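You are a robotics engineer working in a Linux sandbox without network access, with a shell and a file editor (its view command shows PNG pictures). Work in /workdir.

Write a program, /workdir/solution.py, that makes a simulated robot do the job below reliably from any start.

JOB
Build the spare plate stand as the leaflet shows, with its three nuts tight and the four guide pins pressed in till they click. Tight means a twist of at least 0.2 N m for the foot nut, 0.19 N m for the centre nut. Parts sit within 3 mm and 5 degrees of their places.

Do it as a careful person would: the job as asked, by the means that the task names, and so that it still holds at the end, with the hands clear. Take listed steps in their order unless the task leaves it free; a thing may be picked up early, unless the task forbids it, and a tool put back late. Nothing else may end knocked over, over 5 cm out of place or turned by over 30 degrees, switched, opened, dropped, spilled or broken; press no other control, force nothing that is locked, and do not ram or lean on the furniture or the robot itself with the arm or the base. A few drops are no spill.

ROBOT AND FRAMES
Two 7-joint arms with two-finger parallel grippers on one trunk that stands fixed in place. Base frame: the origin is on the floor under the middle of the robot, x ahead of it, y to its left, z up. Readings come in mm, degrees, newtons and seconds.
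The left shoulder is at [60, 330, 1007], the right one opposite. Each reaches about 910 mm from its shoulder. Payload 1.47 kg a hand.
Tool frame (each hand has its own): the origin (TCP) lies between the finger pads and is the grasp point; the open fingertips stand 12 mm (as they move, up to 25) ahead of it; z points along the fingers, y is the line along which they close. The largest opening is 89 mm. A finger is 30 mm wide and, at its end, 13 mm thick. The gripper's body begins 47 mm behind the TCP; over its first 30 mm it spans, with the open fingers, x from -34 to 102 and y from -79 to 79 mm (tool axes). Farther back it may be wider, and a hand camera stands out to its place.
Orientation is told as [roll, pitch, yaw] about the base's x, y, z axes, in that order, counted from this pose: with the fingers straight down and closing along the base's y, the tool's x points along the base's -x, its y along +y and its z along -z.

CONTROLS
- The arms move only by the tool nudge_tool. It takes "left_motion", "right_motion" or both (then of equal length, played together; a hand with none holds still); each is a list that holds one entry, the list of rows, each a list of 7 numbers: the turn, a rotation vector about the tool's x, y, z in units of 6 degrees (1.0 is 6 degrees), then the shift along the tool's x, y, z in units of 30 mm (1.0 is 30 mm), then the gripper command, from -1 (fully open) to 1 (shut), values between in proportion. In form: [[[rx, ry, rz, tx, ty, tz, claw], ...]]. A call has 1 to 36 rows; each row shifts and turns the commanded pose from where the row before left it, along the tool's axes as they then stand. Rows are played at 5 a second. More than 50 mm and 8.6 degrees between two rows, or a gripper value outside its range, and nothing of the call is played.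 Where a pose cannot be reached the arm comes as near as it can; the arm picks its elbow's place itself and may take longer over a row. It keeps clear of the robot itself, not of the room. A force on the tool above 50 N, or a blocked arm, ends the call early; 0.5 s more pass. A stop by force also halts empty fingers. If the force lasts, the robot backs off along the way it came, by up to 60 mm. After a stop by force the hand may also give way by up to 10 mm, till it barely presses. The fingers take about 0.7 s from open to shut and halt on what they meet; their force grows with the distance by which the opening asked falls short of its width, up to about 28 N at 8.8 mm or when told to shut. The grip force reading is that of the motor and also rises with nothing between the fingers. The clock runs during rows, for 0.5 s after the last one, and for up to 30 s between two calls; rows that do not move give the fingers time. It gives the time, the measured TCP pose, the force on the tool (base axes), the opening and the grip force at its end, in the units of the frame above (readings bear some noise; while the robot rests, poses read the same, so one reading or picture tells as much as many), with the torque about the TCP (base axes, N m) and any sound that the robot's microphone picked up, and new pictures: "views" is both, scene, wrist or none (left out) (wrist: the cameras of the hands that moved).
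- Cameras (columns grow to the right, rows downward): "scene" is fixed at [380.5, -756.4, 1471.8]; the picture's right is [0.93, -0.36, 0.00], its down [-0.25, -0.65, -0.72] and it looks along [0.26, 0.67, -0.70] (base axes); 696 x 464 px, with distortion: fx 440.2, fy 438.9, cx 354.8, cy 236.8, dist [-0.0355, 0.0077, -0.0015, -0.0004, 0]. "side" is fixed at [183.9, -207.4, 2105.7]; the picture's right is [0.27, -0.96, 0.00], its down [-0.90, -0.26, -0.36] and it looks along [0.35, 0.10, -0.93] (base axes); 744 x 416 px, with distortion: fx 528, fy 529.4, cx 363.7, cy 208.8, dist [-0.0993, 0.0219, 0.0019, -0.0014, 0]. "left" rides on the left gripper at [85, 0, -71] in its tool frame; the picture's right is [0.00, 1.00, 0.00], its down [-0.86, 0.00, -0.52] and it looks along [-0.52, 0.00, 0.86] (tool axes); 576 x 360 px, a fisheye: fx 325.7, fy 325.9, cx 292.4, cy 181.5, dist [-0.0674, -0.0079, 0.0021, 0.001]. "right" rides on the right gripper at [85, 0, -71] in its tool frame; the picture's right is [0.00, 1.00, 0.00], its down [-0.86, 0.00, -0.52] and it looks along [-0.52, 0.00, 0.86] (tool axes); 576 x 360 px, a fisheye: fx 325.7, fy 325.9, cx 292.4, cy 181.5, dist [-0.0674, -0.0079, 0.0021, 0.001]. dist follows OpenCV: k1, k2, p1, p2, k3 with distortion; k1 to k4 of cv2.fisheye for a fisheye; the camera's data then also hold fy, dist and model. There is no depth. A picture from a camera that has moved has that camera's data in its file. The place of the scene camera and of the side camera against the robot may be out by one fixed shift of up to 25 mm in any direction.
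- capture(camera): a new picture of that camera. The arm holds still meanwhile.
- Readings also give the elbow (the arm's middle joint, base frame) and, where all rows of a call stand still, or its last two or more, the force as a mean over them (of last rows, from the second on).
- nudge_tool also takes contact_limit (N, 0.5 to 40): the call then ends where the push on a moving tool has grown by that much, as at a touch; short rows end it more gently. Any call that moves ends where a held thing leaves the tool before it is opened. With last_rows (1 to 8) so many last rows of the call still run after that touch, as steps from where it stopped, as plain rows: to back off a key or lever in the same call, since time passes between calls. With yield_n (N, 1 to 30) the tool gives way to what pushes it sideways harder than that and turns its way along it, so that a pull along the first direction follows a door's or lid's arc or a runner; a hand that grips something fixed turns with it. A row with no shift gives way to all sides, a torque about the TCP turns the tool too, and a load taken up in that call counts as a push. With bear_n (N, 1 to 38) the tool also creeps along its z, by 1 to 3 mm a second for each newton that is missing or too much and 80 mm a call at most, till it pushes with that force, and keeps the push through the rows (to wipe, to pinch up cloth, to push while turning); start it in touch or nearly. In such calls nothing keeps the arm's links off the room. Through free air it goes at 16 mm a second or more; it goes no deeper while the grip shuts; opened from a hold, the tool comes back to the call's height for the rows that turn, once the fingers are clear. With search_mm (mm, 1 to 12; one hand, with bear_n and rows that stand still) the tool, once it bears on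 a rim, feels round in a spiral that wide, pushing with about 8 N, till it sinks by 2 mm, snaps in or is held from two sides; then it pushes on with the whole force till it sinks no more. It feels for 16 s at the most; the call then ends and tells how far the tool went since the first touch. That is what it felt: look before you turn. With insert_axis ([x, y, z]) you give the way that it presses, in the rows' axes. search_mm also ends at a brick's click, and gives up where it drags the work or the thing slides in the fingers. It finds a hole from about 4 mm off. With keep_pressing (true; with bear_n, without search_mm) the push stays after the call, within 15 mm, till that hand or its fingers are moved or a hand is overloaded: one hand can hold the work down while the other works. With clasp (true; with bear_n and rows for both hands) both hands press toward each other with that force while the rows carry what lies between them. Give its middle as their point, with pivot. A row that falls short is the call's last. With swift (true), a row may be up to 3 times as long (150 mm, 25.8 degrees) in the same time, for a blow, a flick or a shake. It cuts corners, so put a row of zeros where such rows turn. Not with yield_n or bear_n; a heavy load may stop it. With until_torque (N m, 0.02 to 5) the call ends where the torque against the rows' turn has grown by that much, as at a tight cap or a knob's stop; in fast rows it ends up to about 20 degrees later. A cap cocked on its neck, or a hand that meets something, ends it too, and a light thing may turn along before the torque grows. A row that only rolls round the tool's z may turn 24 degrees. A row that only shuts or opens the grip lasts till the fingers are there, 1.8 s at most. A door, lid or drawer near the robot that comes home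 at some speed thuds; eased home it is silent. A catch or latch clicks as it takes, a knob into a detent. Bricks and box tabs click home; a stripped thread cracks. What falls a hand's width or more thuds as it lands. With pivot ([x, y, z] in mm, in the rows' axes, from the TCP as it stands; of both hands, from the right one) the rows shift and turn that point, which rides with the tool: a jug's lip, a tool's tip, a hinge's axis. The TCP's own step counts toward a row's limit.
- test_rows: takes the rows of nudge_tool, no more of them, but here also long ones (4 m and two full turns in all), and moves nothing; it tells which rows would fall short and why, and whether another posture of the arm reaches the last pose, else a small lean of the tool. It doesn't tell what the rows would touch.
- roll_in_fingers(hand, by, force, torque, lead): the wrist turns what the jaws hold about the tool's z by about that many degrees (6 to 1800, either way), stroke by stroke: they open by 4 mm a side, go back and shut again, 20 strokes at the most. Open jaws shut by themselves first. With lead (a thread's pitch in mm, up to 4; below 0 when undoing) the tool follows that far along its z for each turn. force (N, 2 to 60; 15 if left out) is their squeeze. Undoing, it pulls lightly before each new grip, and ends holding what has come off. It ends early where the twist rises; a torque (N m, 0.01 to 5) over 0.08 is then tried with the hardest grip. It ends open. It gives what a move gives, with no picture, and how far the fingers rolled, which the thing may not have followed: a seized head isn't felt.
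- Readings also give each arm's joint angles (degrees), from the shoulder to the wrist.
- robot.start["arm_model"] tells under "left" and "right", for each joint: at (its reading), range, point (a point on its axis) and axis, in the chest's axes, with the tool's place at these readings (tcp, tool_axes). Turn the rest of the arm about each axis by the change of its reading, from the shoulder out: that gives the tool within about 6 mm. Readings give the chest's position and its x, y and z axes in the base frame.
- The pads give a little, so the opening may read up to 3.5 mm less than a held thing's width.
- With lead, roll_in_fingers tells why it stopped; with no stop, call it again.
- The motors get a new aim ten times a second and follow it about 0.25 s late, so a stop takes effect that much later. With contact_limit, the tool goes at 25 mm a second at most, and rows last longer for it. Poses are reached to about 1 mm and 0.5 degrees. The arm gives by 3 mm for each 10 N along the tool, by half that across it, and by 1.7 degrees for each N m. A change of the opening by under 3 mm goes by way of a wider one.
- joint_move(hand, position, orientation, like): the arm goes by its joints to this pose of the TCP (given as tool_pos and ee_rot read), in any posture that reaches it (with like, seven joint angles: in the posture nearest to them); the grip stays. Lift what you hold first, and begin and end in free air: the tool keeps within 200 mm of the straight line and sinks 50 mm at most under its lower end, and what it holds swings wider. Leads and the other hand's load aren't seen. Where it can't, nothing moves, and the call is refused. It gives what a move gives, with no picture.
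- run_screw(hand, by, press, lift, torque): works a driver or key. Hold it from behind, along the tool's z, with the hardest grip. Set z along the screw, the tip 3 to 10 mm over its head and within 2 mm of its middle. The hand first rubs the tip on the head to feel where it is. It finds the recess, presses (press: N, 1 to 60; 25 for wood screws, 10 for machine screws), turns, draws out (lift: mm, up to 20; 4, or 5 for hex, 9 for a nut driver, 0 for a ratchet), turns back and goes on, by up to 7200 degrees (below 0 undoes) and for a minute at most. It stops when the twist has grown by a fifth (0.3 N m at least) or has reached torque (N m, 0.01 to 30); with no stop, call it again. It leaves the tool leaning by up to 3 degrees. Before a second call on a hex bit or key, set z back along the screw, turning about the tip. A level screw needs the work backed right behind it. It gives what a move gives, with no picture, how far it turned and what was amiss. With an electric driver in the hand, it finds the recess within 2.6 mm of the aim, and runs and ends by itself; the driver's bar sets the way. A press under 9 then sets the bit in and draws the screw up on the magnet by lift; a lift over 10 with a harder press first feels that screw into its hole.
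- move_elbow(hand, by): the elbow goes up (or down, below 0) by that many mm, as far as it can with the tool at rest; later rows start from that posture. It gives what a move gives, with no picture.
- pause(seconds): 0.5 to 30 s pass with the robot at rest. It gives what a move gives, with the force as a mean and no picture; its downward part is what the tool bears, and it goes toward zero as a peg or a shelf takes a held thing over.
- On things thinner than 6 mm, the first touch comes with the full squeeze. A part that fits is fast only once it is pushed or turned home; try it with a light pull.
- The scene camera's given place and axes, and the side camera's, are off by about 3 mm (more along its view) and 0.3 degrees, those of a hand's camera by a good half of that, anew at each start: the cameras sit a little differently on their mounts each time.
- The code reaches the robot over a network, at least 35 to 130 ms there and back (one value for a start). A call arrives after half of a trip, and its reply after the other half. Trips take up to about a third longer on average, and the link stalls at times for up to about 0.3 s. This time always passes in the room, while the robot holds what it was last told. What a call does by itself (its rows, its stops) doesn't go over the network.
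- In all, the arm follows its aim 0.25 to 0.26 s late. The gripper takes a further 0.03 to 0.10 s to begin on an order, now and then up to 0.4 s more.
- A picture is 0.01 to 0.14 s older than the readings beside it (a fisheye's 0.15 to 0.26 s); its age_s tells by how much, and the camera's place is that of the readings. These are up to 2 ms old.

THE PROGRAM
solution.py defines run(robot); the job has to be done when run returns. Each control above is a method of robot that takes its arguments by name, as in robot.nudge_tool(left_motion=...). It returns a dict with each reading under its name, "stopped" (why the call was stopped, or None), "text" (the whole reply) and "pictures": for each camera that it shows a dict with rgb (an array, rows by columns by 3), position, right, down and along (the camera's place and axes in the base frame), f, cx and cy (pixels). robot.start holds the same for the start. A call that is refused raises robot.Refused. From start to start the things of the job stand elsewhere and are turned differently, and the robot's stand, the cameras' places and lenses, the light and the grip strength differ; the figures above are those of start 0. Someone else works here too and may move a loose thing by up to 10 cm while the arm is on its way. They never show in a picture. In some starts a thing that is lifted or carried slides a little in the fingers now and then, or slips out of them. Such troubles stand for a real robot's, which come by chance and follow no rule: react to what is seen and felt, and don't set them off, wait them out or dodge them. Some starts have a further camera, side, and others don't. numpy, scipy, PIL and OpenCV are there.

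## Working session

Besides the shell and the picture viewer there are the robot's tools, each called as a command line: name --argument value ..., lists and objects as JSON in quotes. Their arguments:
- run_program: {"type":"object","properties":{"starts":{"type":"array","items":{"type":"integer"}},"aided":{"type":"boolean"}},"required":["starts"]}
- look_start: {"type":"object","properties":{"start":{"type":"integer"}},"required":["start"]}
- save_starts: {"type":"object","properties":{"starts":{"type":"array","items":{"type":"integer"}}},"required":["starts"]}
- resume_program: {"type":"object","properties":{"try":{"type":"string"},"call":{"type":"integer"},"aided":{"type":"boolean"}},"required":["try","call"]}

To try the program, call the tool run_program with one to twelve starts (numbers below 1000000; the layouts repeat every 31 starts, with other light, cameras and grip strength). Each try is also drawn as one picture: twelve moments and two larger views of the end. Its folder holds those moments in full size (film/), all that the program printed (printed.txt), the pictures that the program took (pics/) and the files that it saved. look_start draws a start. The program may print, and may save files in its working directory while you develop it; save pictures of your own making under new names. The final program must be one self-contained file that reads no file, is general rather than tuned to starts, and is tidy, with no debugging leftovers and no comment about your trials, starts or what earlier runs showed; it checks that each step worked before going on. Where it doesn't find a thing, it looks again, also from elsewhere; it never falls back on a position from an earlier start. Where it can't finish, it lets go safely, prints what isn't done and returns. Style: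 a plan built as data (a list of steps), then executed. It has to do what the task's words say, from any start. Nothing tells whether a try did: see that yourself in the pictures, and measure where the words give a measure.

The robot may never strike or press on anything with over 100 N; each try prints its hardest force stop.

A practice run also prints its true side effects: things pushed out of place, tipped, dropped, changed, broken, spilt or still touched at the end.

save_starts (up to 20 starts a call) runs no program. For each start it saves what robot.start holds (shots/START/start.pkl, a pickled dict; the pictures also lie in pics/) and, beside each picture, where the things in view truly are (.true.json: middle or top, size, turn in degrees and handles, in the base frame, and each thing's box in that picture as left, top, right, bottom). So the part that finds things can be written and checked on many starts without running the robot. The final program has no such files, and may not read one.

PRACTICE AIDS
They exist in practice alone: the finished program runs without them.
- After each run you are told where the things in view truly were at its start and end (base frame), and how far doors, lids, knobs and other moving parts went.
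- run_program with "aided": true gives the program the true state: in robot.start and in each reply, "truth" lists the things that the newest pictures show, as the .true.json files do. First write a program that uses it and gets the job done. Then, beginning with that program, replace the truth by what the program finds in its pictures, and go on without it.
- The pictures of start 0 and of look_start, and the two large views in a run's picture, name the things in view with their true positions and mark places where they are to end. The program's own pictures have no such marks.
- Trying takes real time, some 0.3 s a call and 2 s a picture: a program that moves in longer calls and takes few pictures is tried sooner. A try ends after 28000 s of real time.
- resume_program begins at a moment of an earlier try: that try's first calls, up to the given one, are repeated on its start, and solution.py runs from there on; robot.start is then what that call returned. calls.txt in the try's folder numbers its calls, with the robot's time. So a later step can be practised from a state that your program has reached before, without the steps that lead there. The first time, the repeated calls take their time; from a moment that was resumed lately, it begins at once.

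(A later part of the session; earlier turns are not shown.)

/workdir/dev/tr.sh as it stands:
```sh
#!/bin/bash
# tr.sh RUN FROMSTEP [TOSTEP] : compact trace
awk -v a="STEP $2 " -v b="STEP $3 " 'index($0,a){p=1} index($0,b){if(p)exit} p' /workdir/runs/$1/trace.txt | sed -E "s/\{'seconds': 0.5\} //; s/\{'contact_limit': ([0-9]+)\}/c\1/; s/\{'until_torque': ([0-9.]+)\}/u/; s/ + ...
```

run_program --starts '[3,4,5,11,12,8,10,13]' --aided true

```text
start 3: the program ran to its end; ended at 1517 s after 820 calls; force stops 0; side effects: none; picture: runs/024_start3/film.png
truly, at the start (base frame, mm): stand column middle [754.0, 321.0, 808.0], turned -86.0 degrees; stand slide middle [778.0, 118.0, 785.0], turned -166.0 degrees; nest carrier middle [620.0, -215.0, 760.0], turned -90.0 degrees; nest rail middle [562.0, 378.0, 748.0], turned -41.0 degrees; nest rail middle [683.0, 348.0, 748.0], turned -89.0 degrees; foot nut middle [532.0, -7.0, 748.0], turned 56.0 degrees; foot nut middle [916.0, 255.0, 748.0], turned -74.0 degrees; centre nut middle [617.0, 229.0, 746.0], turned -43.0 degrees; guide pin middle [733.0, -94.0, 759.0], turned 65.0 degrees; guide pin middle [631.0, -475.0, 759.0], turned 140.0 degrees; guide pin middle [535.0, -267.0, 759.0], turned 160.0 degrees; guide pin middle [746.0, -286.0, 759.0], turned 28.0 degrees; wooden rest middle [620.0, -215.0, 746.0], turned -90.0 degrees; stand base middle [630.0, 25.0, 757.0], turned -90.0 degrees; parts holder middle [630.0, -380.0, 748.0], turned -90.0 degrees
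truly, at the end (base frame, mm): stand column middle [631.0, 26.0, 821.0], turned -91.0 degrees; stand slide middle [632.0, 26.0, 879.0], turned 89.0 degrees; nest carrier middle [632.0, 27.0, 911.0], turned -91.0 degrees; nest rail middle [663.0, 26.0, 921.0], turned -91.0 degrees; nest rail middle [601.0, 27.0, 921.0], turned -91.0 degrees; foot nut middle [632.0, 104.0, 767.0], turned -65.0 degrees; foot nut middle [630.0, -52.0, 767.0], turned -79.0 degrees; centre nut middle [632.0, 26.0, 919.0], turned -76.0 degrees; guide pin middle [583.0, 89.0, 925.0], turned -41.0 degrees; guide pin middle [681.0, -36.0, 924.0], turned 154.0 degrees; guide pin middle [580.0, -34.0, 925.0], turned -36.0 degrees; guide pin middle [683.0, 88.0, 924.0], turned 58.0 degrees; tin lid middle [530.0, 638.0, 757.0], turned -90.0 degrees
tighten the centre nut: the slide is not where it was
tighten the centre nut: the slide is not where it was
tighten the centre nut: the slide is not where it was
tighten the centre nut: the slide is not where it was
tighten the centre nut: the slide is not where it was
tighten the centre nut: the slide is not where it was
tighten the centre nut: the slide is not where it was
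lay rail 2: the part slipped out of the left hand
The stand is built.
END call 820 t 1517 real 2792 cpu 91

start 4: the program ran to its end; ended at 1924 s after 1035 calls; force stops 2, the hardest at 58 N; side effects: none; picture: runs/024_start4/film.png
truly, at the start (base frame, mm): stand column middle [746.0, 236.0, 808.0], turned -88.0 degrees; stand slide middle [917.0, 188.0, 785.0], turned 44.0 degrees; nest carrier middle [660.0, -248.0, 757.0], turned 146.0 degrees; nest rail middle [533.0, 251.0, 748.0], turned 103.0 degrees; nest rail middle [629.0, 227.0, 748.0], turned -145.0 degrees; foot nut middle [574.0, 148.0, 748.0], turned -177.0 degrees; foot nut middle [856.0, 20.0, 748.0], turned 143.0 degrees; centre nut middle [744.0, -440.0, 746.0], turned 120.0 degrees; guide pin middle [716.0, -515.0, 759.0], turned 43.0 degrees; guide pin middle [533.0, -136.0, 759.0], turned 54.0 degrees; guide pin middle [548.0, -413.0, 759.0], turned -16.0 degrees; guide pin middle [623.0, -527.0, 759.0], turned -151.0 degrees; stand base middle [630.0, -25.0, 757.0], turned -90.0 degrees; wooden rest middle [605.0, -251.0, 746.0], turned -105.0 degrees; tin lid middle [530.0, 588.0, 757.0], turned -90.0 degrees
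truly, at the end (base frame, mm): stand column middle [630.0, -23.0, 821.0], turned -91.0 degrees; stand slide middle [630.0, -23.0, 879.0], turned -91.0 degrees; nest carrier middle [629.0, -23.0, 911.0], turned -91.0 degrees; nest rail middle [660.0, -24.0, 921.0], turned 89.0 degrees; nest rail middle [598.0, -22.0, 921.0], turned 89.0 degrees; foot nut middle [632.0, 54.0, 767.0], turned -129.0 degrees; foot nut middle [629.0, -102.0, 767.0], turned 158.0 degrees; centre nut middle [630.0, -23.0, 919.0], turned 149.0 degrees; guide pin middle [546.0, 145.0, 747.0], turned 150.0 degrees; guide pin middle [580.0, 40.0, 925.0], turned 40.0 degrees; guide pin middle [681.0, 38.0, 924.0], turned 91.0 degrees; guide pin middle [579.0, -85.0, 925.0], turned -122.0 degrees; tin lid middle [530.0, 588.0, 757.0], turned -90.0 degrees
press in guide pin 1: the hand met something on its way down to the guide pin
press in guide pin 1: the fingers did not get a proper hold of the guide pin
press in guide pin 1: the fingers did not get a proper hold of the guide pin
press in guide pin 1: the fingers did not get a proper hold of the guide pin
press in guide pin 1: the fingers did not get a proper hold of the guide pin
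press in guide pin 1: the right arm was stopped in row 4 (right hand): the force on the tool passed its limit at 58 N (the readings are from after the stop) (hand on the other arm); the commanded pose is now the measured one
press in guide pin 1: the right arm was stopped in row 4 (right hand): the force on the tool passed its limit at 50 N (the readings are from after the stop) (hand on the other arm); the commanded pose is now the measured one
press in guide pin 2: the guide pin does not go into its place
press in guide pin 4: the part slipped out of the right hand
press in guide pin 4: there is no clear path
press in guide pin 4: there is no clear path
press in guide pin 4: there is no clear path
press in guide pin 4: there is no clear path
press in guide pin 4: there is no clear path
press in guide pin 4: there is no clear path
press in guide pin 4: there is no clear path
Not done: press in guide pin 4, check the rails and pins, take the hands away
END call 1035 t 1924 real 3522 cpu 341

start 5: the program ran to its end; ended at 1442 s after 823 calls; force stops 0; side effects: none; picture: runs/024_start5/film.png
truly, at the start (base frame, mm): stand column middle [804.0, 143.0, 808.0], turned -78.0 degrees; stand slide middle [598.0, 270.0, 785.0], turned -107.0 degrees; nest carrier middle [620.0, -165.0, 760.0], turned -90.0 degrees; nest rail middle [580.0, 467.0, 748.0], turned 104.0 degrees; nest rail middle [662.0, 459.0, 748.0], turned -105.0 degrees; foot nut middle [660.0, 352.0, 748.0], turned -77.0 degrees; foot nut middle [516.0, 49.0, 748.0], turned -135.0 degrees; centre nut middle [713.0, 241.0, 746.0], turned 170.0 degrees; guide pin middle [723.0, -136.0, 759.0], turned 97.0 degrees; guide pin middle [700.0, -293.0, 759.0], turned -53.0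 degrees; guide pin middle [556.0, -265.0, 759.0], turned -24.0 degrees; guide pin middle [605.0, -413.0, 759.0], turned 55.0 degrees; stand base middle [630.0, 75.0, 757.0], turned -90.0 degrees; wooden rest middle [620.0, -165.0, 746.0], turned -90.0 degrees
truly, at the end (base frame, mm): stand column middle [630.0, 75.0, 821.0], turned -91.0 degrees; stand slide middle [630.0, 76.0, 879.0], turned 89.0 degrees; nest carrier middle [631.0, 76.0, 911.0], turned -91.0 degrees; nest rail middle [662.0, 75.0, 921.0], turned 89.0 degrees; nest rail middle [600.0, 76.0, 921.0], turned -91.0 degrees; foot nut middle [629.0, -3.0, 767.0], turned 146.0 degrees; foot nut middle [631.0, 153.0, 767.0], turned 41.0 degrees; centre nut middle [630.0, 76.0, 919.0], turned 148.0 degrees; guide pin middle [581.0, 138.0, 925.0], turned 65.0 degrees; guide pin middle [580.0, 14.0, 925.0], turned 125.0 degrees; guide pin middle [683.0, 137.0, 925.0], turned 41.0 degrees; guide pin middle [679.0, 13.0, 925.0], turned 68.0 degrees
put on the centre nut: the part slipped out of the left hand
press in guide pin 2: the guide pin does not go into its place
The stand is built.
END call 823 t 1442 real 2838 cpu 86

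start 11: the program ran to its end; ended at 1373 s after 767 calls; force stops 0; side effects: none; picture: runs/024_start11/film.png
truly, at the start (base frame, mm): stand column middle [683.0, 257.0, 808.0], turned -88.0 degrees; stand slide middle [619.0, 70.0, 785.0], turned -138.0 degrees; nest carrier middle [516.0, -220.0, 756.0], turned -4.0 degrees; nest rail middle [432.0, 333.0, 748.0], turned -60.0 degrees; nest rail middle [550.0, 318.0, 748.0], turned 159.0 degrees; foot nut middle [762.0, -1.0, 748.0], turned -162.0 degrees; foot nut middle [526.0, 249.0, 748.0], turned 165.0 degrees; centre nut middle [440.0, 232.0, 746.0], turned 48.0 degrees; guide pin middle [527.0, -498.0, 759.0], turned 42.0 degrees; guide pin middle [571.0, -62.0, 759.0], turned -157.0 degrees; guide pin middle [383.0, -342.0, 759.0], turned 49.0 degrees; guide pin middle [393.0, -399.0, 759.0], turned -58.0 degrees; tin lid middle [380.0, 638.0, 757.0], turned -90.0 degrees; stand base middle [480.0, 25.0, 757.0], turned -90.0 degrees; wooden rest middle [493.0, -225.0, 746.0], turned -75.0 degrees; steriliser tin middle [380.0, 852.0, 758.0], turned -90.0 degrees
truly, at the end (base frame, mm): stand column middle [478.0, 26.0, 821.0], turned -90.0 degrees; stand slide middle [478.0, 27.0, 879.0], turned 90.0 degrees; nest carrier middle [479.0, 27.0, 911.0], turned 90.0 degrees; nest rail middle [448.0, 27.0, 921.0], turned 89.0 degrees; nest rail middle [510.0, 26.0, 921.0], turned 90.0 degrees; foot nut middle [478.0, -52.0, 767.0], turned -31.0 degrees; foot nut middle [479.0, 104.0, 767.0], turned -107.0 degrees; centre nut middle [478.0, 27.0, 919.0], turned 16.0 degrees; guide pin middle [529.0, -36.0, 924.0], turned 42.0 degrees; guide pin middle [429.0, 89.0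, 925.0], turned -22.0 degrees; guide pin middle [530.0, 88.0, 925.0], turned 131.0 degrees; guide pin middle [428.0, -35.0, 924.0], turned -28.0 degrees; tin lid middle [380.0, 638.0, 757.0], turned -90.0 degrees
put on the second foot nut: there is no clear path
put on the second foot nut: there is no clear path
put on the second foot nut: there is no clear path
The stand is built.
END call 767 t 1373 real 2674 cpu 81

start 12: the program ran to its end; ended at 1328 s after 901 calls; force stops 0; side effects: none; picture: runs/024_start12/film.png
truly, at the start (base frame, mm): stand column middle [800.0, 260.0, 808.0], turned -5.0 degrees; stand slide middle [576.0, 161.0, 785.0], turned 87.0 degrees; nest carrier middle [596.0, -240.0, 760.0], turned 84.0 degrees; nest rail middle [471.0, 281.0, 748.0], turned 85.0 degrees; nest rail middle [608.0, 283.0, 748.0], turned -76.0 degrees; foot nut middle [745.0, 132.0, 748.0], turned 73.0 degrees; foot nut middle [688.0, 29.0, 748.0], turned -108.0 degrees; centre nut middle [837.0, 1.0, 746.0], turned 28.0 degrees; guide pin middle [499.0, -227.0, 759.0], turned 5.0 degrees; guide pin middle [602.0, -349.0, 759.0], turned -136.0 degrees; guide pin middle [494.0, -475.0, 759.0], turned 38.0 degrees; guide pin middle [697.0, -215.0, 759.0], turned 66.0 degrees; wooden rest middle [570.0, -258.0, 746.0], turned -98.0 degrees; stand base middle [580.0, -25.0, 757.0], turned -90.0 degrees; parts holder middle [580.0, -430.0, 748.0], turned -90.0 degrees; leaflet middle [821.0, -323.0, 873.0], turned -90.0 degrees
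truly, at the end (base frame, mm): stand column middle [583.0, -14.0, 821.0], turned -86.0 degrees; stand slide middle [731.0, -44.0, 785.0], turned 150.0 degrees; nest carrier middle [596.0, -240.0, 760.0], turned 84.0 degrees; nest rail middle [471.0, 281.0, 748.0], turned 85.0 degrees; nest rail middle [608.0, 283.0, 748.0], turned -76.0 degrees; foot nut middle [589.0, -91.0, 773.0], turned 78.0 degrees; foot nut middle [577.0, 65.0, 767.0], turned -21.0 degrees; centre nut middle [837.0, 1.0, 746.0], turned 28.0 degrees; guide pin middle [499.0, -227.0, 759.0], turned 5.0 degrees; guide pin middle [602.0, -349.0, 759.0], turned -136.0 degrees; guide pin middle [494.0, -475.0, 759.0], turned 38.0 degrees; guide pin middle [697.0, -215.0, 759.0], turned 66.0 degrees; tin lid middle [480.0, 588.0, 757.0], turned -90.0 degrees
put on the second foot nut: the foot nut does not go into its place
put on the second foot nut: the foot nut does not go into its place
put on the second foot nut: the foot nut does not go into its place
put on the second foot nut: the foot nut does not go into its place
put on the second foot nut: the foot nut does not go into its place
put on the second foot nut: the foot nut does not go into its place
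put on the second foot nut: the foot nut does not go into its place
put on the second foot nut: the foot nut is not seen in its place
Not done: put on the second foot nut, tighten the second foot nut, put the slide in the column, lay the carrier on the slide, put on the centre nut, tighten the centre nut, lay rail 1, lay rail 2, press in guide pin 1, press in guide pin 2, press in guide pin 3, press in guide pin 4, check the rails and pins, take the hands away
END call 901 t 1328 real 2226 cpu 86

start 8: the program ran to its end; ended at 1319 s after 674 calls; force stops 0; side effects: none; picture: runs/024_start8/film.png
truly, at the start (base frame, mm): stand column middle [795.0, 130.0, 808.0], turned -77.0 degrees; stand slide middle [636.0, 116.0, 785.0], turned -22.0 degrees; nest carrier middle [577.0, -330.0, 757.0], turned 31.0 degrees; nest rail middle [506.0, 146.0, 748.0], turned 66.0 degrees; nest rail middle [603.0, 243.0, 748.0], turned -87.0 degrees; foot nut middle [698.0, -42.0, 748.0], turned 137.0 degrees; foot nut middle [436.0, -78.0, 748.0], turned -88.0 degrees; centre nut middle [626.0, -356.0, 746.0], turned 169.0 degrees; guide pin middle [450.0, -309.0, 759.0], turned 134.0 degrees; guide pin middle [452.0, -378.0, 759.0], turned -98.0 degrees; guide pin middle [639.0, -486.0, 759.0], turned -32.0 degrees; guide pin middle [446.0, -230.0, 759.0], turned 44.0 degrees; stand base middle [530.0, -75.0, 757.0], turned -90.0 degrees; wooden rest middle [517.0, -316.0, 746.0], turned -87.0 degrees; parts holder middle [530.0, -480.0, 748.0], turned -90.0 degrees
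truly, at the end (base frame, mm): stand column middle [530.0, -71.0, 821.0], turned -90.0 degrees; stand slide middle [530.0, -71.0, 879.0], turned -90.0 degrees; nest carrier middle [531.0, -71.0, 911.0], turned 90.0 degrees; nest rail middle [500.0, -71.0, 921.0], turned -90.0 degrees; nest rail middle [562.0, -71.0, 921.0], turned -90.0 degrees; foot nut middle [529.0, -150.0, 767.0], turned 117.0 degrees; foot nut middle [530.0, 6.0, 767.0], turned 162.0 degrees; centre nut middle [530.0, -71.0, 919.0], turned 179.0 degrees; guide pin middle [581.0, -9.0, 924.0], turned 148.0 degrees; guide pin middle [480.0, -133.0, 924.0], turned -83.0 degrees; guide pin middle [581.0, -133.0, 924.0], turned -46.0 degrees; guide pin middle [480.0, -9.0, 925.0], turned 88.0 degrees; tin lid middle [430.0, 538.0, 757.0], turned -90.0 degrees; steriliser tin middle [430.0, 752.0, 758.0], turned -90.0 degrees
The stand is built.
END call 674 t 1319 real 2360 cpu 74

start 10: the program ran to its end; ended at 1372 s after 758 calls; force stops 0; side effects: none; picture: runs/024_start10/film.png
truly, at the start (base frame, mm): stand column middle [702.0, 26.0, 808.0], turned 94.0 degrees; stand slide middle [468.0, 102.0, 785.0], turned 87.0 degrees; nest carrier middle [516.0, -309.0, 760.0], turned 104.0 degrees; nest rail middle [550.0, 242.0, 748.0], turned -171.0 degrees; nest rail middle [712.0, 249.0, 748.0], turned 155.0 degrees; foot nut middle [648.0, -154.0, 748.0], turned -123.0 degrees; foot nut middle [578.0, 79.0, 748.0], turned -18.0 degrees; centre nut middle [433.0, -155.0, 746.0], turned -178.0 degrees; guide pin middle [621.0, -366.0, 759.0], turned -148.0 degrees; guide pin middle [598.0, -502.0, 759.0], turned -10.0 degrees; guide pin middle [655.0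, -233.0, 759.0], turned -126.0 degrees; guide pin middle [464.0, -447.0, 759.0], turned -19.0 degrees; wooden rest middle [491.0, -303.0, 746.0], turned -102.0 degrees; stand base middle [530.0, -75.0, 757.0], turned -90.0 degrees; parts holder middle [530.0, -480.0, 748.0], turned -90.0 degrees
truly, at the end (base frame, mm): stand column middle [531.0, -75.0, 821.0], turned 89.0 degrees; stand slide middle [531.0, -75.0, 879.0], turned 89.0 degrees; nest carrier middle [531.0, -75.0, 911.0], turned -91.0 degrees; nest rail middle [500.0, -75.0, 921.0], turned 89.0 degrees; nest rail middle [562.0, -76.0, 921.0], turned 89.0 degrees; foot nut middle [531.0, -154.0, 767.0], turned 25.0 degrees; foot nut middle [531.0, 2.0, 767.0], turned 59.0 degrees; centre nut middle [531.0, -75.0, 919.0], turned -150.0 degrees; guide pin middle [582.0, -14.0, 924.0], turned -119.0 degrees; guide pin middle [580.0, -138.0, 924.0], turned -70.0 degrees; guide pin middle [482.0, -12.0, 925.0], turned -22.0 degrees; guide pin middle [480.0, -136.0, 924.0], turned 9.0 degrees; tin lid middle [430.0, 538.0, 757.0], turned -90.0 degrees; steriliser tin middle [430.0, 752.0, 758.0], turned -90.0 degrees
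press in guide pin 2: the guide pin does not go into its place
The stand is built.
END call 758 t 1372 real 2585 cpu 80

start 13: the program ran to its end; ended at 581 s after 269 calls; force stops 0; side effects: none; picture: runs/024_start13/film.png
truly, at the start (base frame, mm): stand column middle [748.0, 246.0, 808.0], turned 132.0 degrees; stand slide middle [466.0, 213.0, 785.0], turned -115.0 degrees; nest carrier middle [467.0, -184.0, 756.0], turned -170.0 degrees; nest rail middle [542.0, 374.0, 748.0], turned -86.0 degrees; nest rail middle [613.0, 234.0, 748.0], turned -108.0 degrees; foot nut middle [735.0, 102.0, 748.0], turned 165.0 degrees; foot nut middle [635.0, -20.0, 748.0], turned 168.0 degrees; centre nut middle [602.0, -168.0, 746.0], turned -15.0 degrees; guide pin middle [659.0, -315.0, 759.0], turned 137.0 degrees; guide pin middle [455.0, -303.0, 759.0], turned 125.0 degrees; guide pin middle [635.0, -357.0, 759.0], turned 75.0 degrees; guide pin middle [536.0, -492.0, 759.0], turned 175.0 degrees; wooden rest middle [486.0, -175.0, 746.0], turned -87.0 degrees; stand base middle [530.0, 25.0, 757.0], turned -90.0 degrees; parts holder middle [530.0, -380.0, 748.0], turned -90.0 degrees; leaflet middle [784.0, -265.0, 873.0], turned -90.0 degrees
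truly, at the end (base frame, mm): stand column middle [530.0, 27.0, 821.0], turned 90.0 degrees; stand slide middle [677.0, 49.0, 785.0], turned 150.0 degrees; nest carrier middle [467.0, -184.0, 756.0], turned -170.0 degrees; nest rail middle [542.0, 374.0, 748.0], turned -86.0 degrees; nest rail middle [613.0, 234.0, 748.0], turned -108.0 degrees; foot nut middle [530.0, -51.0, 773.0], turned -15.0 degrees; foot nut middle [531.0, 105.0, 767.0], turned -28.0 degrees; centre nut middle [602.0, -168.0, 746.0], turned -15.0 degrees; guide pin middle [659.0, -315.0, 759.0], turned 137.0 degrees; guide pin middle [455.0, -303.0, 759.0], turned 125.0 degrees; guide pin middle [635.0, -357.0, 759.0], turned 75.0 degrees; guide pin middle [536.0, -492.0, 759.0], turned 175.0 degrees; tin lid middle [430.0, 638.0, 757.0], turned -90.0 degrees
tighten the second foot nut: there is no clear path
tighten the second foot nut: there is no clear path
tighten the second foot nut: there is no clear path
tighten the second foot nut: there is no clear path
tighten the second foot nut: there is no clear path
tighten the second foot nut: there is no clear path
tighten the second foot nut: there is no clear path
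tighten the second foot nut: there is no clear path
Not done: tighten the second foot nut, put the slide in the column, lay the carrier on the slide, put on the centre nut, tighten the centre nut, lay rail 1, lay rail 2, press in guide pin 1, press in guide pin 2, press in guide pin 3, press in guide pin 4, check the rails and pins, take the hands away
END call 269 t 581 real 922 cpu 60
```

```bash
cd /workdir; W=190 dev/tr.sh 024_start13 7 8 | head -14; W=190 dev/tr.sh 024_start13 6 7 | tail -12; echo; grep -n -B8 "no clear path" runs/024_start11/trace.txt | cut -c1-190 | head -24
```

```text
 [260 556] STEP 7 tighten the second foot nut
tighten the second foot nut: there is no clear path
261 559.5 l2 [529.6 -53.3 941.2] [-0.2 -17.9 89.7] F[-0.6 -0.2 0.0] T[-0.01 0.03 0.0] w40.3 0.1 
 [261 560] STEP 7 tighten the second foot nut
tighten the second foot nut: there is no clear path
262 562.2 l2 [529.1 -52.9 969.9] [-0.2 -18.0 89.7] F[0.0 0.1 -0.4] T[0.0 -0.01 0.03] w40.3 0.1 
 [262 562] STEP 7 tighten the second foot nut
tighten the second foot nut: there is no clear path
263 564.7 l2 [529.8 -53.1 999.6] [-0.1 -18.0 89.7] F[-0.4 0.2 -0.2] T[-0.04 0.01 0.01] w40.3 0.0 
 [263 565] STEP 7 tighten the second foot nut
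tighten the second foot nut: there is no clear path
264 567.1 l2 [530.3 -53.0 1029.9] [-0.1 -17.9 89.7] F[-0.2 -0.2 0.3] T[-0.03 0.03 0.0] w40.3 0.0 
 [264 567] STEP 7 tighten the second foot nut
tighten the second foot nut: there is no clear path
253 548.0 l4 c4 [529.3 -54.2 797.5] [-0.3 -17.9 89.8] F[3.1 -0.4 0.0] T[-0.01 -0.03 -0.05] w26.7 28.3 
 [253 548] height 8.31
254 548.9 l1 c9 [529.3 -54.2 795.7] [-0.4 -17.9 89.8] F[1.1 2.3 7.1] T[0.03 -0.01 -0.06] w26.7 27.1 
 [254 549] height feel 8.52
255 551.1 l8 {'bear_n': 7 'yield_n': 1 'insert_axis': [0.3074 0.0066 0.9516]} [529.4 -54.1 795.7] [-0.4 -17.8 89.8] F[0.6 1.1 6.6] T[0.02 -0.06 0.0] w26.7 27.8 
 [255 551] height bear 8.37
256 552.0 l1 [529.4 -54.1 795.7] [-0.3 -17.8 89.8] F[0.5 0.1 4.2] T[0.01 -0.03 0.04] w26.7 27.6 
257 553.4 l1 [529.2 -54.1 795.6] [-0.4 -17.8 89.8] F[-0.8 -0.8 0.7] T[-0.04 0.02 -0.01] w40.3 0.1 
258 555.3 l6 [529.2 -55.4 903.0] [-0.2 -17.9 89.7] F[0.8 0.6 -0.5] T[0.0 -0.01 0.02] w40.3 0.1 
259 556.4 pause l [529.4 -55.2 902.8] [-0.2 -18.0 89.7] F[-1.1 -0.2 -0.2] T[0.01 0.02 -0.03] w40.3 0.1 
 [260 556] fit set_in confirm foot nut [529.29 -50.62 764.8 0. 0. 89.58] change [-0.2 0.41 0.07 0.01 0. -0. ] sup 0.8
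 [260 556] confirm foot nut 0.8 0.41 [1.]

219-194 419.4 nudge r1  [480.8, 106.3, 793.3] [-0.1, -24.6, -114.2] F[-6.0, 0.1, -3.5] T[0.0, 0.03, 0.15] w27.4 25.3  
220-  [194 419] twists 6.01 [0.32 0.29 0.32 0.24 0.22 0.1  0.15 0.32 0.33 0.28 0.2  0.17]
221-195 420.8 nudge r1  [480.7, 106.3, 793.4] [-0.1, -24.6, -114.2] F[-0.3, 0.4, 0.4] T[0.02, -0.01, -0.01] w40.0 0.0  
222-196 422.6 nudge r6  [485.4, 106.5, 888.7] [0.8, -24.1, -114.9] F[0.3, -0.2, -0.1] T[0.01, 0.01, -0.03] w39.4 0.1  ['right hand out of reach, approached as far as the arm can: row 6 (row 
223-197 423.6 pause r {'seconds': 0.5} [485.5, 106.5, 888.0] [0.7, -24.1, -114.9] F[-0.3, -0.4, 0.3] T[-0.01, 0.01, -0.01] w40.0 0.0  
224-  [198 424] fit f tighten foot nut [479.43 103.11 758.36   0.     0.01  90.13] change [ 0.37  0.07 -2.42 -0.    0.    0.  ] sup 0.8
225-  [198 424] STEP 6 put on the second foot nut
226-  [198 424] plan fit left foot nut [761.86  -1.96 740.     0.     0.     0.  ] lean -25.0 cost 4.23 goal [479.43 -52.95 758.81] cpu 0.31
227:put on the second foot nut: there is no clear path
228-199 425.2 nudge r3  [483.6, 105.7, 900.6] [0.8, -23.9, -114.9] F[-0.1, -0.2, 0.1] T[-0.01, 0.0, 0.01] w40.0 0.1  ['right hand out of reach, approached as far as the arm can: row 1 (row 1
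229-  [199 425] STEP 6 put on the second foot nut
230-  [199 425] plan fit left foot nut [761.86  -1.96 740.     0.     0.     0.  ] lean 39.0 cost 5.16 goal [479.43 -52.95 758.81] cpu 0.41
231:put on the second foot nut: there is no clear path
232-200 426.5 nudge r2  [482.1, 103.9, 907.8] [0.8, -24.0, -114.9] F[0.9, -0.2, 0.1] T[-0.01, 0.02, 0.0] w39.5 0.0  ['right hand out of reach, approached as far as the arm can: row 1 (row 1:
233-  [200 426] STEP 6 put on the second foot nut
234-  [200 426] plan fit left foot nut [761.86  -1.96 740.     0.     0.     0.  ] lean -25.0 cost 4.85 goal [479.43 -52.95 758.81] cpu 0.41
235:put on the second foot nut: there is no clear path
```

```bash
cd /workdir; W=190 dev/tr.sh 024_start12 6 7 | head -48
```

```text
 [255 488] STEP 6 put on the second foot nut
 [255 488] plan fit left foot nut [744.95 131.76 740. 0. 0. 0. ] lean -25.0 cost 4.38 goal [580.22 -102.89 758.76] cpu 0.33
256 495.3 l29 [741.7 120.6 835.2] [-1.0 -24.8 44.8] F[-0.5 -0.1 0.4] T[0.01 0.02 -0.03] w40.0 0.1 
257 496.4 pause l [741.7 120.8 835.2] [-1.0 -24.8 44.8] F[0.1 -0.6 0.4] T[-0.01 0.03 -0.02] w40.0 0.0 
 [258 496] fit still_there fit foot nut [745.15 132.45 740. 0. 0. 0. ] change [0.2 0.69 0. 0. 0. 0. ] sup 0.83
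 [258 496] fit still_there fit foot nut [745.17 132.47 740. 0. 0. 0. ] change [0.21 0.72 0. 0. 0. 0. ] sup 0.83
259 498.8 l3 c8 [742.4 129.4 802.9] [0.1 -25.0 44.9] F[-0.5 0.0 -0.2] T[0.0 -0.01 0.01] w40.0 0.1 
260 500.6 l2 c8 [743.1 129.1 774.6] [0.2 -25.0 44.9] F[1.2 0.4 0.6] T[0.01 0.01 0.01] w40.0 0.1 
261 501.7 pause l [743.1 129.2 774.9] [0.2 -25.0 44.9] F[0.3 0.1 0.0] T[0.0 0.02 -0.01] w40.0 0.0 
 [262 502] fit still_there fit foot nut [745.23 131.85 740. 0. 0. 0. ] change [0.08 -0.6 0. 0. 0. 0. ] sup 0.87
263 502.8 l1 [742.2 129.8 771.5] [0.2 -25.0 44.9] F[-0.5 -0.1 0.3] T[0.02 0.0 0.02] w40.0 0.2 
264 504.1 l1 [742.3 130.1 772.0] [-0.3 -25.2 45.1] F[-0.1 0.0 1.8] T[0.03 0.0 -0.01] w28.0 27.5 
265 505.2 pause l [742.3 130.0 772.0] [-0.3 -25.2 45.1] F[-0.4 0.1 0.5] T[0.01 -0.01 -0.01] w28.0 27.9 
 [266 505] fit carry_out take foot nut [744.5 132.57 739.91 -0.27 -0.08 -0.03] change [-0.3 0.29 -0.09 -0.08 0.11 -0. ] sup 0.96
267 506.7 l3 [742.6 130.0 796.6] [-0.3 -25.1 45.1] F[-0.6 0.2 -0.5] T[0.03 -0.01 -0.03] w28.0 28.5 
268 511.5 l20 [579.9 -109.9 831.3] [0.0 -25.2 60.2] F[-0.3 0.1 0.4] T[0.01 0.0 0.05] w28.0 27.8 
269 512.6 pause l [579.1 -109.3 829.8] [0.2 -25.3 60.2] F[0.3 0.6 -0.6] T[0.02 0.02 -0.02] w28.0 27.8 
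 [270 513] load foot nut change [0.06 -0.29 0.53 0.03 0.01 0.03] sup 0.97 mid [580.66 -106.17 806.25] ([581.0 -106.0 806.0] 89.0 0)
 [270 513] fit take_aim sight_stand base [580.57 -24.58 739.75 0.01 0.01 91.08] change [0.37 0.32 0.01 -0. 0. 1.06] sup 0.34
 [270 513] fit take_aim sight_stand base [582.56 -16.95 739.75 0. 0.01 94.06] change [2.36 7.95 0.01 0. -0. 4.05] sup 0.52
271 514.1 l2 [586.1 -95.9 813.8] [0.1 -25.3 63.9] F[0.2 -0.2 -0.5] T[-0.03 -0.04 0.02] w28.0 27.9 
272 515.2 pause l [586.0 -95.9 813.8] [0.1 -25.3 63.9] F[0.1 -0.3 1.0] T[-0.01 -0.02 0.0] w28.0 27.9 
 [273 515] load foot nut change [0.06 -0.28 0.25 0.01 0. 0.03] sup 0.96 mid [587.38 -92.69 789.98] ([588.0 -93.0 790.0] 92.0 0)
 [273 515] fit take_aim sight_stand base [583.51 -17.07 739.73 0.01 0.01 94.6 ] change [0.95 -0.13 -0.02 0. 0.01 0.54] sup 0.68
274 516.4 l1 [588.5 -98.3 808.6] [-0.4 -25.4 64.6] F[-0.1 0.5 -1.3] T[-0.01 -0.02 0.01] w28.0 27.9 
275 517.2 l1 [588.6 -98.2 810.2] [0.1 -25.3 64.4] F[0.1 -0.1 -0.1] T[0.02 0.0 0.0] w28.0 27.5 
276 518.6 l4 c4 [589.3 -98.7 805.7] [0.1 -25.4 64.9] F[0.4 0.7 0.9] T[0.0 -0.01 0.01] w28.0 28.4 STOP row 4 (left): contact; the commanded pose now lies on the row's line as far along as the
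 [276 519] height 15.14
277 520.9 l8 {'bear_n': 7 'yield_n': 1 'insert_axis': [0.4289 -0.0016 0.9033]} [590.6 -98.1 805.9] [-0.2 -25.4 65.1] F[-0.2 1.2 7.4] T[0.06 0.01 0.03] w28.0 28.2 
 [277 521] height bear 17.26
278 521.7 l1 [590.4 -98.0 805.9] [-0.5 -25.4 65.2] F[0.0 -0.1 3.8] T[0.03 0.01 -0.02] w28.0 27.6 
279 522.6 l1 [590.1 -97.7 810.5] [0.1 -25.3 65.0] F[-0.3 0.1 -0.2] T[-0.02 0.02 0.01] w28.0 28.0 
280 523.5 l1 [588.3 -98.0 813.9] [0.2 -25.4 64.4] F[-0.2 0.3 0.1] T[-0.02 0.01 -0.01] w28.0 27.9 
281 524.6 pause l [588.4 -98.1 814.1] [0.1 -25.4 64.5] F[1.3 -0.6 -0.9] T[0.01 0.02 -0.03] w28.0 27.9 
 [282 525] load foot nut change [0.05 -0.11 0.26 0.03 -0. 0.01] sup 0.96 mid [589.61 -94.78 790.29] ([590.0 -95.0 790.0] 93.0 0)
 [282 525] fit take_aim sight_stand base [583.31 -17.29 739.71 0.01 0. 94.62] change [-0.2 -0.22 -0.02 0. 0. 0.02] sup 0.68
283 525.8 l1 [589.2 -97.0 810.1] [0.1 -25.4 64.5] F[-0.5 0.4 0.0] T[-0.02 -0.02 0.0] w28.0 28.2 
284 526.6 l1 [588.2 -98.7 809.0] [-0.4 -25.4 64.7] F[-0.1 0.1 0.1] T[-0.03 0.0 0.02] w28.0 28.2 
285 528.1 l4 c4 [587.7 -99.0 805.7] [-0.3 -25.2 64.7] F[-0.2 0.8 0.7] T[0.05 0.02 -0.02] w28.0 28.0 STOP row 4 (left): contact; the commanded pose now lies on the row's line as far along as 
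 [285 528] height 15.64
286 530.3 l8 {'bear_n': 7 'yield_n': 1 'insert_axis': [0.4258 0.0047 0.9048]} [588.1 -99.4 805.7] [-0.4 -25.2 64.9] F[-1.2 0.3 6.6] T[0.05 0.0 0.02] w28.0 27.4 
 [286 530] height bear 17.41
287 531.2 l1 [588.1 -99.4 805.7] [-0.2 -25.3 64.9] F[0.9 1.0 3.0] T[0.01 -0.03 -0.02] w28.0 27.9 
288 532.0 l1 [586.7 -98.9 809.6] [0.0 -25.3 64.7] F[0.0 -0.2 0.1] T[0.02 -0.02 0.01] w28.0 28.0 
289 532.8 l1 [589.4 -98.8 814.9] [0.0 -25.3 64.2] F[0.6 0.0 0.2] T[0.0 -0.04 -0.01] w28.0 27.9 
290 533.9 pause l [589.4 -98.8 814.9] [0.0 -25.2 64.3] F[-0.6 0.0 -0.1] T[-0.02 -0.02 0.01] w28.0 27.9 
 [291 534] load foot nut change [0.07 -0.33 0.22 0.02 -0. 0.03] sup 0.97 mid [590.82 -95.65 791.04] ([591.0 -95.0 791.0] 93.0 0)
 [291 534] fit take_aim sight_stand base [583.49 -17.46 739.71 0.01 -0. 94.62] change [0.18 -0.16 -0.01 0. 0. 0. ] sup 0.63
```

```bash
cd /workdir; W=165 dev/tr.sh 024_start12 5 6 | awk 'NR<12 || NR>150 || /twists|fit/' | head -90; for p in base column slide carrier; do echo $p; grep -h "sight_stand $p" runs/024_start{3,4,5,8,10,11,13}/trace.txt | awk '{print $NF}' | sort -n | tr '\n' ' ' | cut -c1-400; echo; done
```

```text
 [128 217] STEP 5 tighten the first foot nut
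129 220.2 l6 [578.7 53.5 816.4] [0.1 -25.1 -68.3] F[-0.4 -0.5 -0.3] T[0.01 0.04 -0.02] w40.4 0.0 
130 221.3 pause l [577.5 54.6 816.2] [0.1 -25.1 -68.3] F[0.3 -1.3 0.7] T[0.0 0.02 -0.02] w40.4 0.1 
 [131 221] fit tighten sight_stand base [580.2 -24.9 739.74 0.01 0.01 90.01] change [0.04 0.03 -0.09 -0. 0. -0.24] sup 0.96
132 223.2 l2 c8 [579.1 56.1 792.8] [0.1 -25.1 -68.3] F[-0.1 -0.5 -1.1] T[-0.02 -0.03 -0.01] w40.4 0.1 
133 225.8 l9 u [581.5 55.5 793.5] [-0.3 -25.2 -117.4] F[1.3 -4.8 0.5] T[-0.02 -0.01 0.0] w27.4 27.8 
134 228.7 l8 [580.5 59.7 794.0] [0.2 -25.1 -68.5] F[-0.1 0.5 -0.5] T[-0.03 0.0 -0.02] w39.6 0.0 
135 231.5 l9 u [581.6 55.6 793.1] [0.0 -24.8 -117.9] F[0.7 0.3 0.1] T[-0.03 -0.02 0.04] w27.8 28.1 
136 233.9 l8 [578.4 57.4 793.1] [-0.1 -25.0 -67.8] F[0.8 -0.2 0.1] T[0.0 0.02 0.03] w40.1 0.0 
137 236.7 l9 u [581.1 54.9 793.0] [-0.3 -25.1 -118.3] F[0.3 -1.3 0.8] T[0.01 -0.02 0.01] w27.2 27.9 
138 239.2 l8 [578.9 58.1 793.7] [0.1 -25.4 -67.7] F[-0.1 -0.2 -0.3] T[-0.01 0.02 0.0] w40.3 0.0 
 [221 443] twists 5.39 [0.05 0.05 0.05 0.06 0. 0.01 -0. 0.01 -0.02 0.03]
 [237 464] twists 5.69 [0.01 0.03 -0.03 0.02 0. -0.03 -0.02 -0.03 0.02 0. ]
 [251 484] twists 5.86 [-0.89 -0.99 -0.84 -0.75 -0.06 0.09 0.27 0.74 0.97 1.16]
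 [255 488] fit f tighten foot nut [580.5 52.51 762.6 0.01 0.01 90.01] change [0.31 -0.6 1.87 0. 0. 0. ] sup 0.21
base
0.63 0.68 0.69 0.69 0.71 0.71 0.74 0.75 0.75 0.75 0.77 0.78 0.79 0.79 0.8 0.81 0.82 0.82 0.84 0.85 0.86 0.86 0.86 0.86 0.87 0.87 0.88 0.88 0.9 0.9 0.91 0.91 0.91 0.92 0.93 0.93 0.93 0.94 0.96 0.96 0.97 0.98 1.0 1.0 1.0 1.0 1.0 1.0 1.0 1.0 1.0 1.0 1.0 1.0 1.0 1.0 1.0 1.0 

column
0.79 0.86 0.93 0.93 0.94 0.94 0.94 0.95 0.96 0.96 0.96 0.96 0.96 0.97 0.97 0.97 0.98 0.98 0.98 0.99 1.0 1.0 1.0 

slide
0.0 0.0 0.0 0.0 0.0 0.0 0.0 0.0 0.0 0.0 0.0 0.0 0.0 0.0 0.84 0.91 0.92 0.93 0.95 0.96 0.96 1.0 

carrier
0.71 0.73 0.77 0.77 0.77 0.77 0.78 0.78 0.78 0.79 0.79 0.8 0.8 0.81 0.81 0.81 0.82 0.82 0.82 0.82 0.82 0.84 0.84 0.84 0.84 0.85 0.86 0.86 0.86 0.86 0.86 0.86 0.86 0.86 0.87 0.87 0.88 0.88 0.88 0.88 0.88 0.88 0.88 0.89 0.89 0.89 0.89 0.89 0.89 0.89 0.9 0.9 0.9 0.9 0.9 0.9 0.9 0.9 0.91 0.91 0.91 0.91 0.92 0.92 0.92 0.92 0.92 0.93 0.93 0.93 0.93 0.93 0.93 0.93 0.94 0.94 0.94 0.94 0.94 0.94 0.94 0.94 
```

```bash
cd /workdir; grep -E "^(2[0-5][0-9]) " runs/024_start12/trace.txt | sed -n 10,56p | sed -E "s/\{'until_torque': 0.22\}/u/; s/, / /g" | cut -c1-230; grep -h twists runs/024*/trace.txt | cut -c1-110 | head -50
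```

```text
209 431.1 nudge l9 u [578.6 55.5 792.3] [-0.1 -25.0 -109.1] F[0.1 -0.7 -0.1] T[0.02 0.03 0.03] w27.7 28.1 STOP row 9 (left): the torque grew by the amount asked 
210 433.8 nudge l7  [579.4 56.5 793.6] [0.0 -24.8 -68.1] F[0.0 -0.4 0.4] T[0.05 0.0 0.0] w39.9 0.1  
211 434.8 nudge l1  [577.1 54.6 792.5] [-0.1 -24.8 -68.2] F[-2.6 -2.0 1.3] T[-0.01 0.0 -0.02] w27.1 27.9  
212 435.6 nudge l1  [577.2 54.8 792.5] [-0.1 -25.0 -73.1] F[-4.7 -4.0 0.9] T[0.0 0.03 0.03] w27.1 27.5  
213 436.4 nudge l1  [577.4 54.9 792.5] [-0.3 -25.1 -78.0] F[-5.4 -5.0 0.5] T[-0.15 0.18 0.03] w27.1 28.0  
214 437.2 nudge l1  [577.6 54.9 792.4] [-0.3 -25.1 -83.5] F[-8.0 -6.7 -1.9] T[-0.11 0.02 0.02] w26.9 28.2  
215 438.1 nudge l1  [578.0 54.7 792.3] [-0.3 -25.1 -88.0] F[-10.6 -7.1 -0.6] T[-0.2 0.14 0.03] w26.9 27.7  
216 438.9 nudge l1  [579.3 55.1 792.2] [-0.3 -25.2 -92.9] F[-11.3 -9.9 -0.9] T[-0.11 0.32 -0.03] w26.9 27.6  
217 439.7 nudge l1  [582.3 57.6 792.5] [0.0 -25.0 -97.9] F[-8.8 -9.7 -3.3] T[-0.31 0.2 -0.01] w26.9 27.9  
218 440.5 nudge l1  [582.4 57.6 792.5] [0.2 -25.0 -103.0] F[-4.2 -10.4 -5.6] T[-0.2 0.37 0.0] w26.9 28.0  
219 441.4 nudge l1  [582.5 57.5 792.5] [0.2 -24.9 -108.0] F[-2.3 -10.8 -7.4] T[-0.28 0.12 0.02] w26.9 28.1  
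220 442.2 nudge l1  [582.7 57.6 792.5] [0.2 -25.0 -113.0] F[1.1 -10.6 -10.0] T[-0.18 0.11 0.01] w26.9 27.5  
221 443.0 nudge l1  [582.8 57.6 792.6] [0.0 -24.8 -117.9] F[0.1 -8.8 -10.8] T[-0.11 -0.05 0.05] w26.9 28.5  
222 445.9 nudge l8  [583.8 62.2 800.1] [0.6 -24.8 -68.3] F[0.6 0.1 0.2] T[0.01 0.02 0.02] w40.4 0.1  
223 449.4 nudge l9 u [583.0 58.0 794.1] [0.2 -24.6 -117.6] F[3.0 2.9 1.8] T[0.18 -0.01 0.02] w28.3 27.6  
224 451.9 nudge l8  [578.5 55.0 791.5] [-0.6 -25.2 -68.4] F[0.3 0.4 0.7] T[0.01 0.02 0.03] w39.8 0.1  
225 453.2 nudge l9 u [580.9 58.3 794.0] [0.6 -25.0 -67.7] F[0.8 0.0 -0.7] T[0.0 -0.01 0.03] w27.3 27.7 STOP row 2 (left): the torque grew by the amount asked 
226 454.4 nudge l2  [578.9 57.3 793.9] [-0.2 -25.0 -67.9] F[0.3 0.2 0.4] T[-0.02 0.0 0.0] w39.8 0.1  
227 455.4 nudge l1  [581.0 58.5 793.8] [0.0 -25.1 -67.8] F[4.0 1.4 -0.5] T[-0.01 -0.07 -0.04] w27.5 28.0  
228 456.2 nudge l1  [581.1 58.6 793.8] [0.3 -24.9 -72.8] F[7.0 1.8 -0.1] T[-0.01 -0.04 0.05] w27.5 28.2  
229 457.1 nudge l1  [581.2 58.6 793.7] [0.5 -24.9 -78.1] F[9.1 4.9 -0.2] T[0.1 -0.11 0.07] w27.1 28.2  
230 457.9 nudge l1  [581.4 58.7 793.7] [0.3 -24.9 -82.9] F[10.9 5.4 -0.3] T[0.21 -0.34 0.02] w27.1 27.8  
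231 458.7 nudge l1  [581.3 58.6 793.7] [0.2 -24.8 -88.0] F[10.5 9.4 2.0] T[0.27 -0.3 0.07] w27.1 27.6  
232 459.5 nudge l1  [581.7 58.4 793.8] [-0.1 -25.0 -92.9] F[10.1 11.1 3.3] T[0.29 -0.33 0.04] w27.1 27.6  
233 460.4 nudge l1  [581.6 58.3 793.8] [0.2 -24.9 -98.0] F[11.9 11.4 3.0] T[0.22 -0.14 0.02] w27.1 27.7  
234 461.2 nudge l1  [581.6 57.9 793.7] [-0.1 -24.9 -103.3] F[10.9 12.8 5.2] T[0.32 -0.3 0.01] w27.1 28.2  
235 462.0 nudge l1  [581.5 57.8 793.8] [0.1 -25.1 -107.9] F[11.2 15.6 5.5] T[0.38 -0.13 0.0] w27.1 27.8  
236 462.8 nudge l1  [581.8 57.1 793.3] [-0.3 -24.6 -113.0] F[8.1 17.4 6.6] T[0.45 -0.18 0.02] w27.1 27.5  
237 463.7 nudge l1  [581.9 57.1 793.3] [-0.2 -25.1 -117.9] F[9.6 18.1 7.3] T[0.44 -0.19 0.01] w26.8 27.9  
238 466.5 nudge l8  [571.6 36.0 791.5] [-0.6 -26.5 -70.3] F[11.3 -7.1 0.4] T[-0.11 -0.23 -0.7] w44.9 12.3  
239 467.6 nudge l9 u [568.5 40.6 793.6] [0.0 -25.2 -72.3] F[-1.2 2.3 1.7] T[0.0 -0.08 -0.92] w40.6 27.9 STOP row 2 (left): the torque grew by the amount asked 
240 469.1 nudge l2  [569.2 43.1 793.5] [-0.8 -24.9 -68.4] F[-10.9 -9.6 4.2] T[0.02 -0.05 -0.68] w45.8 15.1  
241 474.7 nudge l1  [569.1 42.9 793.5] [-0.8 -25.2 -69.1] F[-11.2 -9.4 4.4] T[-0.19 0.02 -1.27] w44.8 23.8  
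242 476.1 nudge l1  [576.0 52.0 793.2] [-0.4 -25.3 -72.8] F[-10.7 -15.6 4.1] T[-0.07 -0.05 -0.94] w42.8 27.9  
243 477.4 nudge l1  [577.8 54.3 793.6] [-0.1 -25.0 -78.0] F[-15.2 -15.7 7.6] T[-0.25 0.09 -1.05] w38.7 28.1  
244 478.3 nudge l1  [582.0 58.5 793.5] [-0.2 -25.3 -83.0] F[-13.7 -16.0 5.8] T[-0.18 -0.01 -0.88] w35.7 27.8  
245 479.1 nudge l1  [582.5 58.9 793.8] [0.1 -24.9 -87.3] F[-11.7 -15.3 6.1] T[-0.26 0.07 -0.78] w31.5 27.8  
246 479.9 nudge l1  [586.1 61.5 794.5] [0.4 -24.9 -91.1] F[-2.6 -12.0 5.4] T[-0.24 0.18 -0.01] w25.6 28.2  
247 480.8 nudge l1  [584.6 61.6 794.5] [0.4 -24.5 -97.8] F[-2.8 -6.9 7.9] T[-0.18 0.04 0.1] w25.6 27.4  
248 481.6 nudge l1  [583.7 61.8 794.3] [0.5 -24.6 -102.6] F[1.3 -2.8 9.1] T[-0.01 0.05 0.29] w25.6 28.1  
249 482.4 nudge l1  [583.2 62.3 794.2] [-0.1 -25.0 -106.7] F[-0.1 4.7 12.1] T[-0.02 0.09 0.72] w25.6 28.2  
250 483.2 nudge l1  [582.2 62.8 794.0] [-0.4 -24.6 -112.4] F[-6.6 15.4 18.1] T[0.09 0.07 0.87] w25.9 28.1  
251 484.1 nudge l1  [581.7 63.1 793.8] [-1.0 -24.7 -117.3] F[-10.5 24.2 23.4] T[0.38 0.26 1.02] w25.9 28.2  
252 485.1 nudge l1  [585.9 62.2 787.5] [0.0 -24.7 -119.7] F[6.0 17.7 5.6] T[-0.04 -0.14 -0.4] w41.5 0.3  
253 486.9 nudge l6  [578.6 53.9 889.4] [-1.1 -25.1 -119.5] F[-0.2 7.4 -4.0] T[0.18 0.01 0.07] w40.2 0.0  
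254 488.0 pause l {'seconds': 0.5} [578.6 53.8 889.7] [-1.1 -25.1 -119.5] F[-0.6 5.8 -4.3] T[0.2 0.05 0.05] w40.2 0.1  
256 495.3 nudge l29  [741.7 120.6 835.2] [-1.0 -24.8 44.8] F[-0.5 -0.1 0.4] T[0.01 0.02 -0.03] w40.0 0.1  
  [209 430] twists 6.03 [0.14 0.23 0.28 0.23 0.2  0.2  0.2  0.13 0.01 0.22 0.3  0.21]
  [331 700] twists 6.18 [0.22 0.16 0.11 0.21 0.39 0.32 0.26 0.18 0.11 0.21 0.41 0.31]
  [471 1007] twists 6.01 [0.17 0.26 0.29 0.23 0.18 0.12 0.09 0.08 0.26 0.18 0.2  0.12]
  [194 419] twists 6.01 [0.32 0.29 0.32 0.24 0.22 0.1  0.15 0.32 0.33 0.28 0.2  0.17]
  [251 498] twists 0.03 [-0.02  0.03 -0.    0.    0.03  0.01  0.03  0.    0.05  0.    0.01  0.04]
  [271 525] twists 0.56 [-0.02  0.03  0.04  0.01  0.04  0.02  0.02  0.02 -0.01  0.03 -0.05 -0.02]
  [349 721] twists 6.05 [0.19 0.28 0.32 0.31 0.23 0.15 0.13 0.11 0.19 0.28 0.3  0.21]
  [522 1062] twists 6.0 [ 0.17  0.3   0.32  0.14  0.04  0.01  0.01  0.02  0.04  0.17  0.19 -0.06]
  [536 1075] twists 6.17 [-0.15  0.15  0.15  0.15 -0.    0.04 -0.2   0.24  0.13  0.12  0.01 -0.  ]
  [221 443] twists 5.39 [ 0.05  0.05  0.05  0.06  0.    0.01 -0.    0.01 -0.02  0.03]
  [237 464] twists 5.69 [ 0.01  0.03 -0.03  0.02  0.   -0.03 -0.02 -0.03  0.02  0.  ]
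  [251 484] twists 5.86 [-0.89 -0.99 -0.84 -0.75 -0.06  0.09  0.27  0.74  0.97  1.16]
  [227 513] twists 6.83 [0.33 0.34 0.18 0.19 0.09 0.02 0.14 0.36 0.34 0.24 0.17 0.1 ]
  [192 419] twists 6.01 [0.21 0.26 0.38 0.41 0.34 0.27 0.17 0.14 0.03 0.38 0.42 0.32]
  [328 728] twists 6.26 [0.44 0.32 0.19 0.18 0.01 0.21 0.35 0.24 0.3  0.22]
  [575 1176] twists 6.01 [0.2  0.17 0.15 0.1  0.14 0.23 0.25 0.22 0.22 0.19 0.15 0.02]
  [207 432] twists 6.1 [0.09 0.23 0.22 0.3  0.24 0.13 0.08 0.11 0.08 0.06 0.2 ]
  [328 702] twists 6.01 [0.27 0.32 0.16 0.11 0.1  0.03 0.09 0.28 0.28 0.25 0.17 0.08]
  [496 1062] twists 6.34 [ 0.03 -0.    0.05  0.23  0.12  0.03  0.06 -0.21 -0.07  0.26 -0.07 -0.03]
  [510 1076] twists 6.5 [-0.03 -0.1   0.11  0.1   0.06  0.08  0.09 -0.1   0.09  0.01 -0.07 -0.04]
  [526 1098] twists 7.0 [ 0.07 -0.19  0.11  0.27  0.21 -0.   -0.07  0.01  0.09  0.02  0.23  0.05]
  [205 421] twists 6.23 [0.27 0.36 0.31 0.24 0.19 0.1  0.3  0.38 0.2  0.25 0.14 0.06]
  [350 729] twists 6.02 [0.14 0.01 0.31 0.4  0.35 0.31 0.22 0.2  0.02 0.25]
  [526 1060] twists 6.06 [0.14 0.1  0.03 0.25 0.31 0.26 0.19 0.11 0.09 0.09 0.21 0.25]
  [164 352] twists 3.8 [ 0.02  0.05 -0.    0.03  0.06  0.02  0.01 -0.01 -0.01 -0.03  0.01  0.02]
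  [180 369] twists 3.99 [-0.01 -0.06  0.02  0.    0.01  0.05  0.04  0.03 -0.01  0.02  0.02  0.03]
  [220 468] twists 6.68 [ 0.37  0.35  0.21  0.1  -0.02  0.21  0.44  0.51  0.41  0.28  0.26  0.15]
  [339 742] twists 6.01 [0.14 0.26 0.36 0.36 0.24 0.21 0.21 0.18 0.16 0.35 0.34 0.29]
  [484 1055] twists 6.34 [0.14 0.04 0.13 0.33 0.2  0.16 0.11 0.05 0.1  0.25 0.27 0.07]
```

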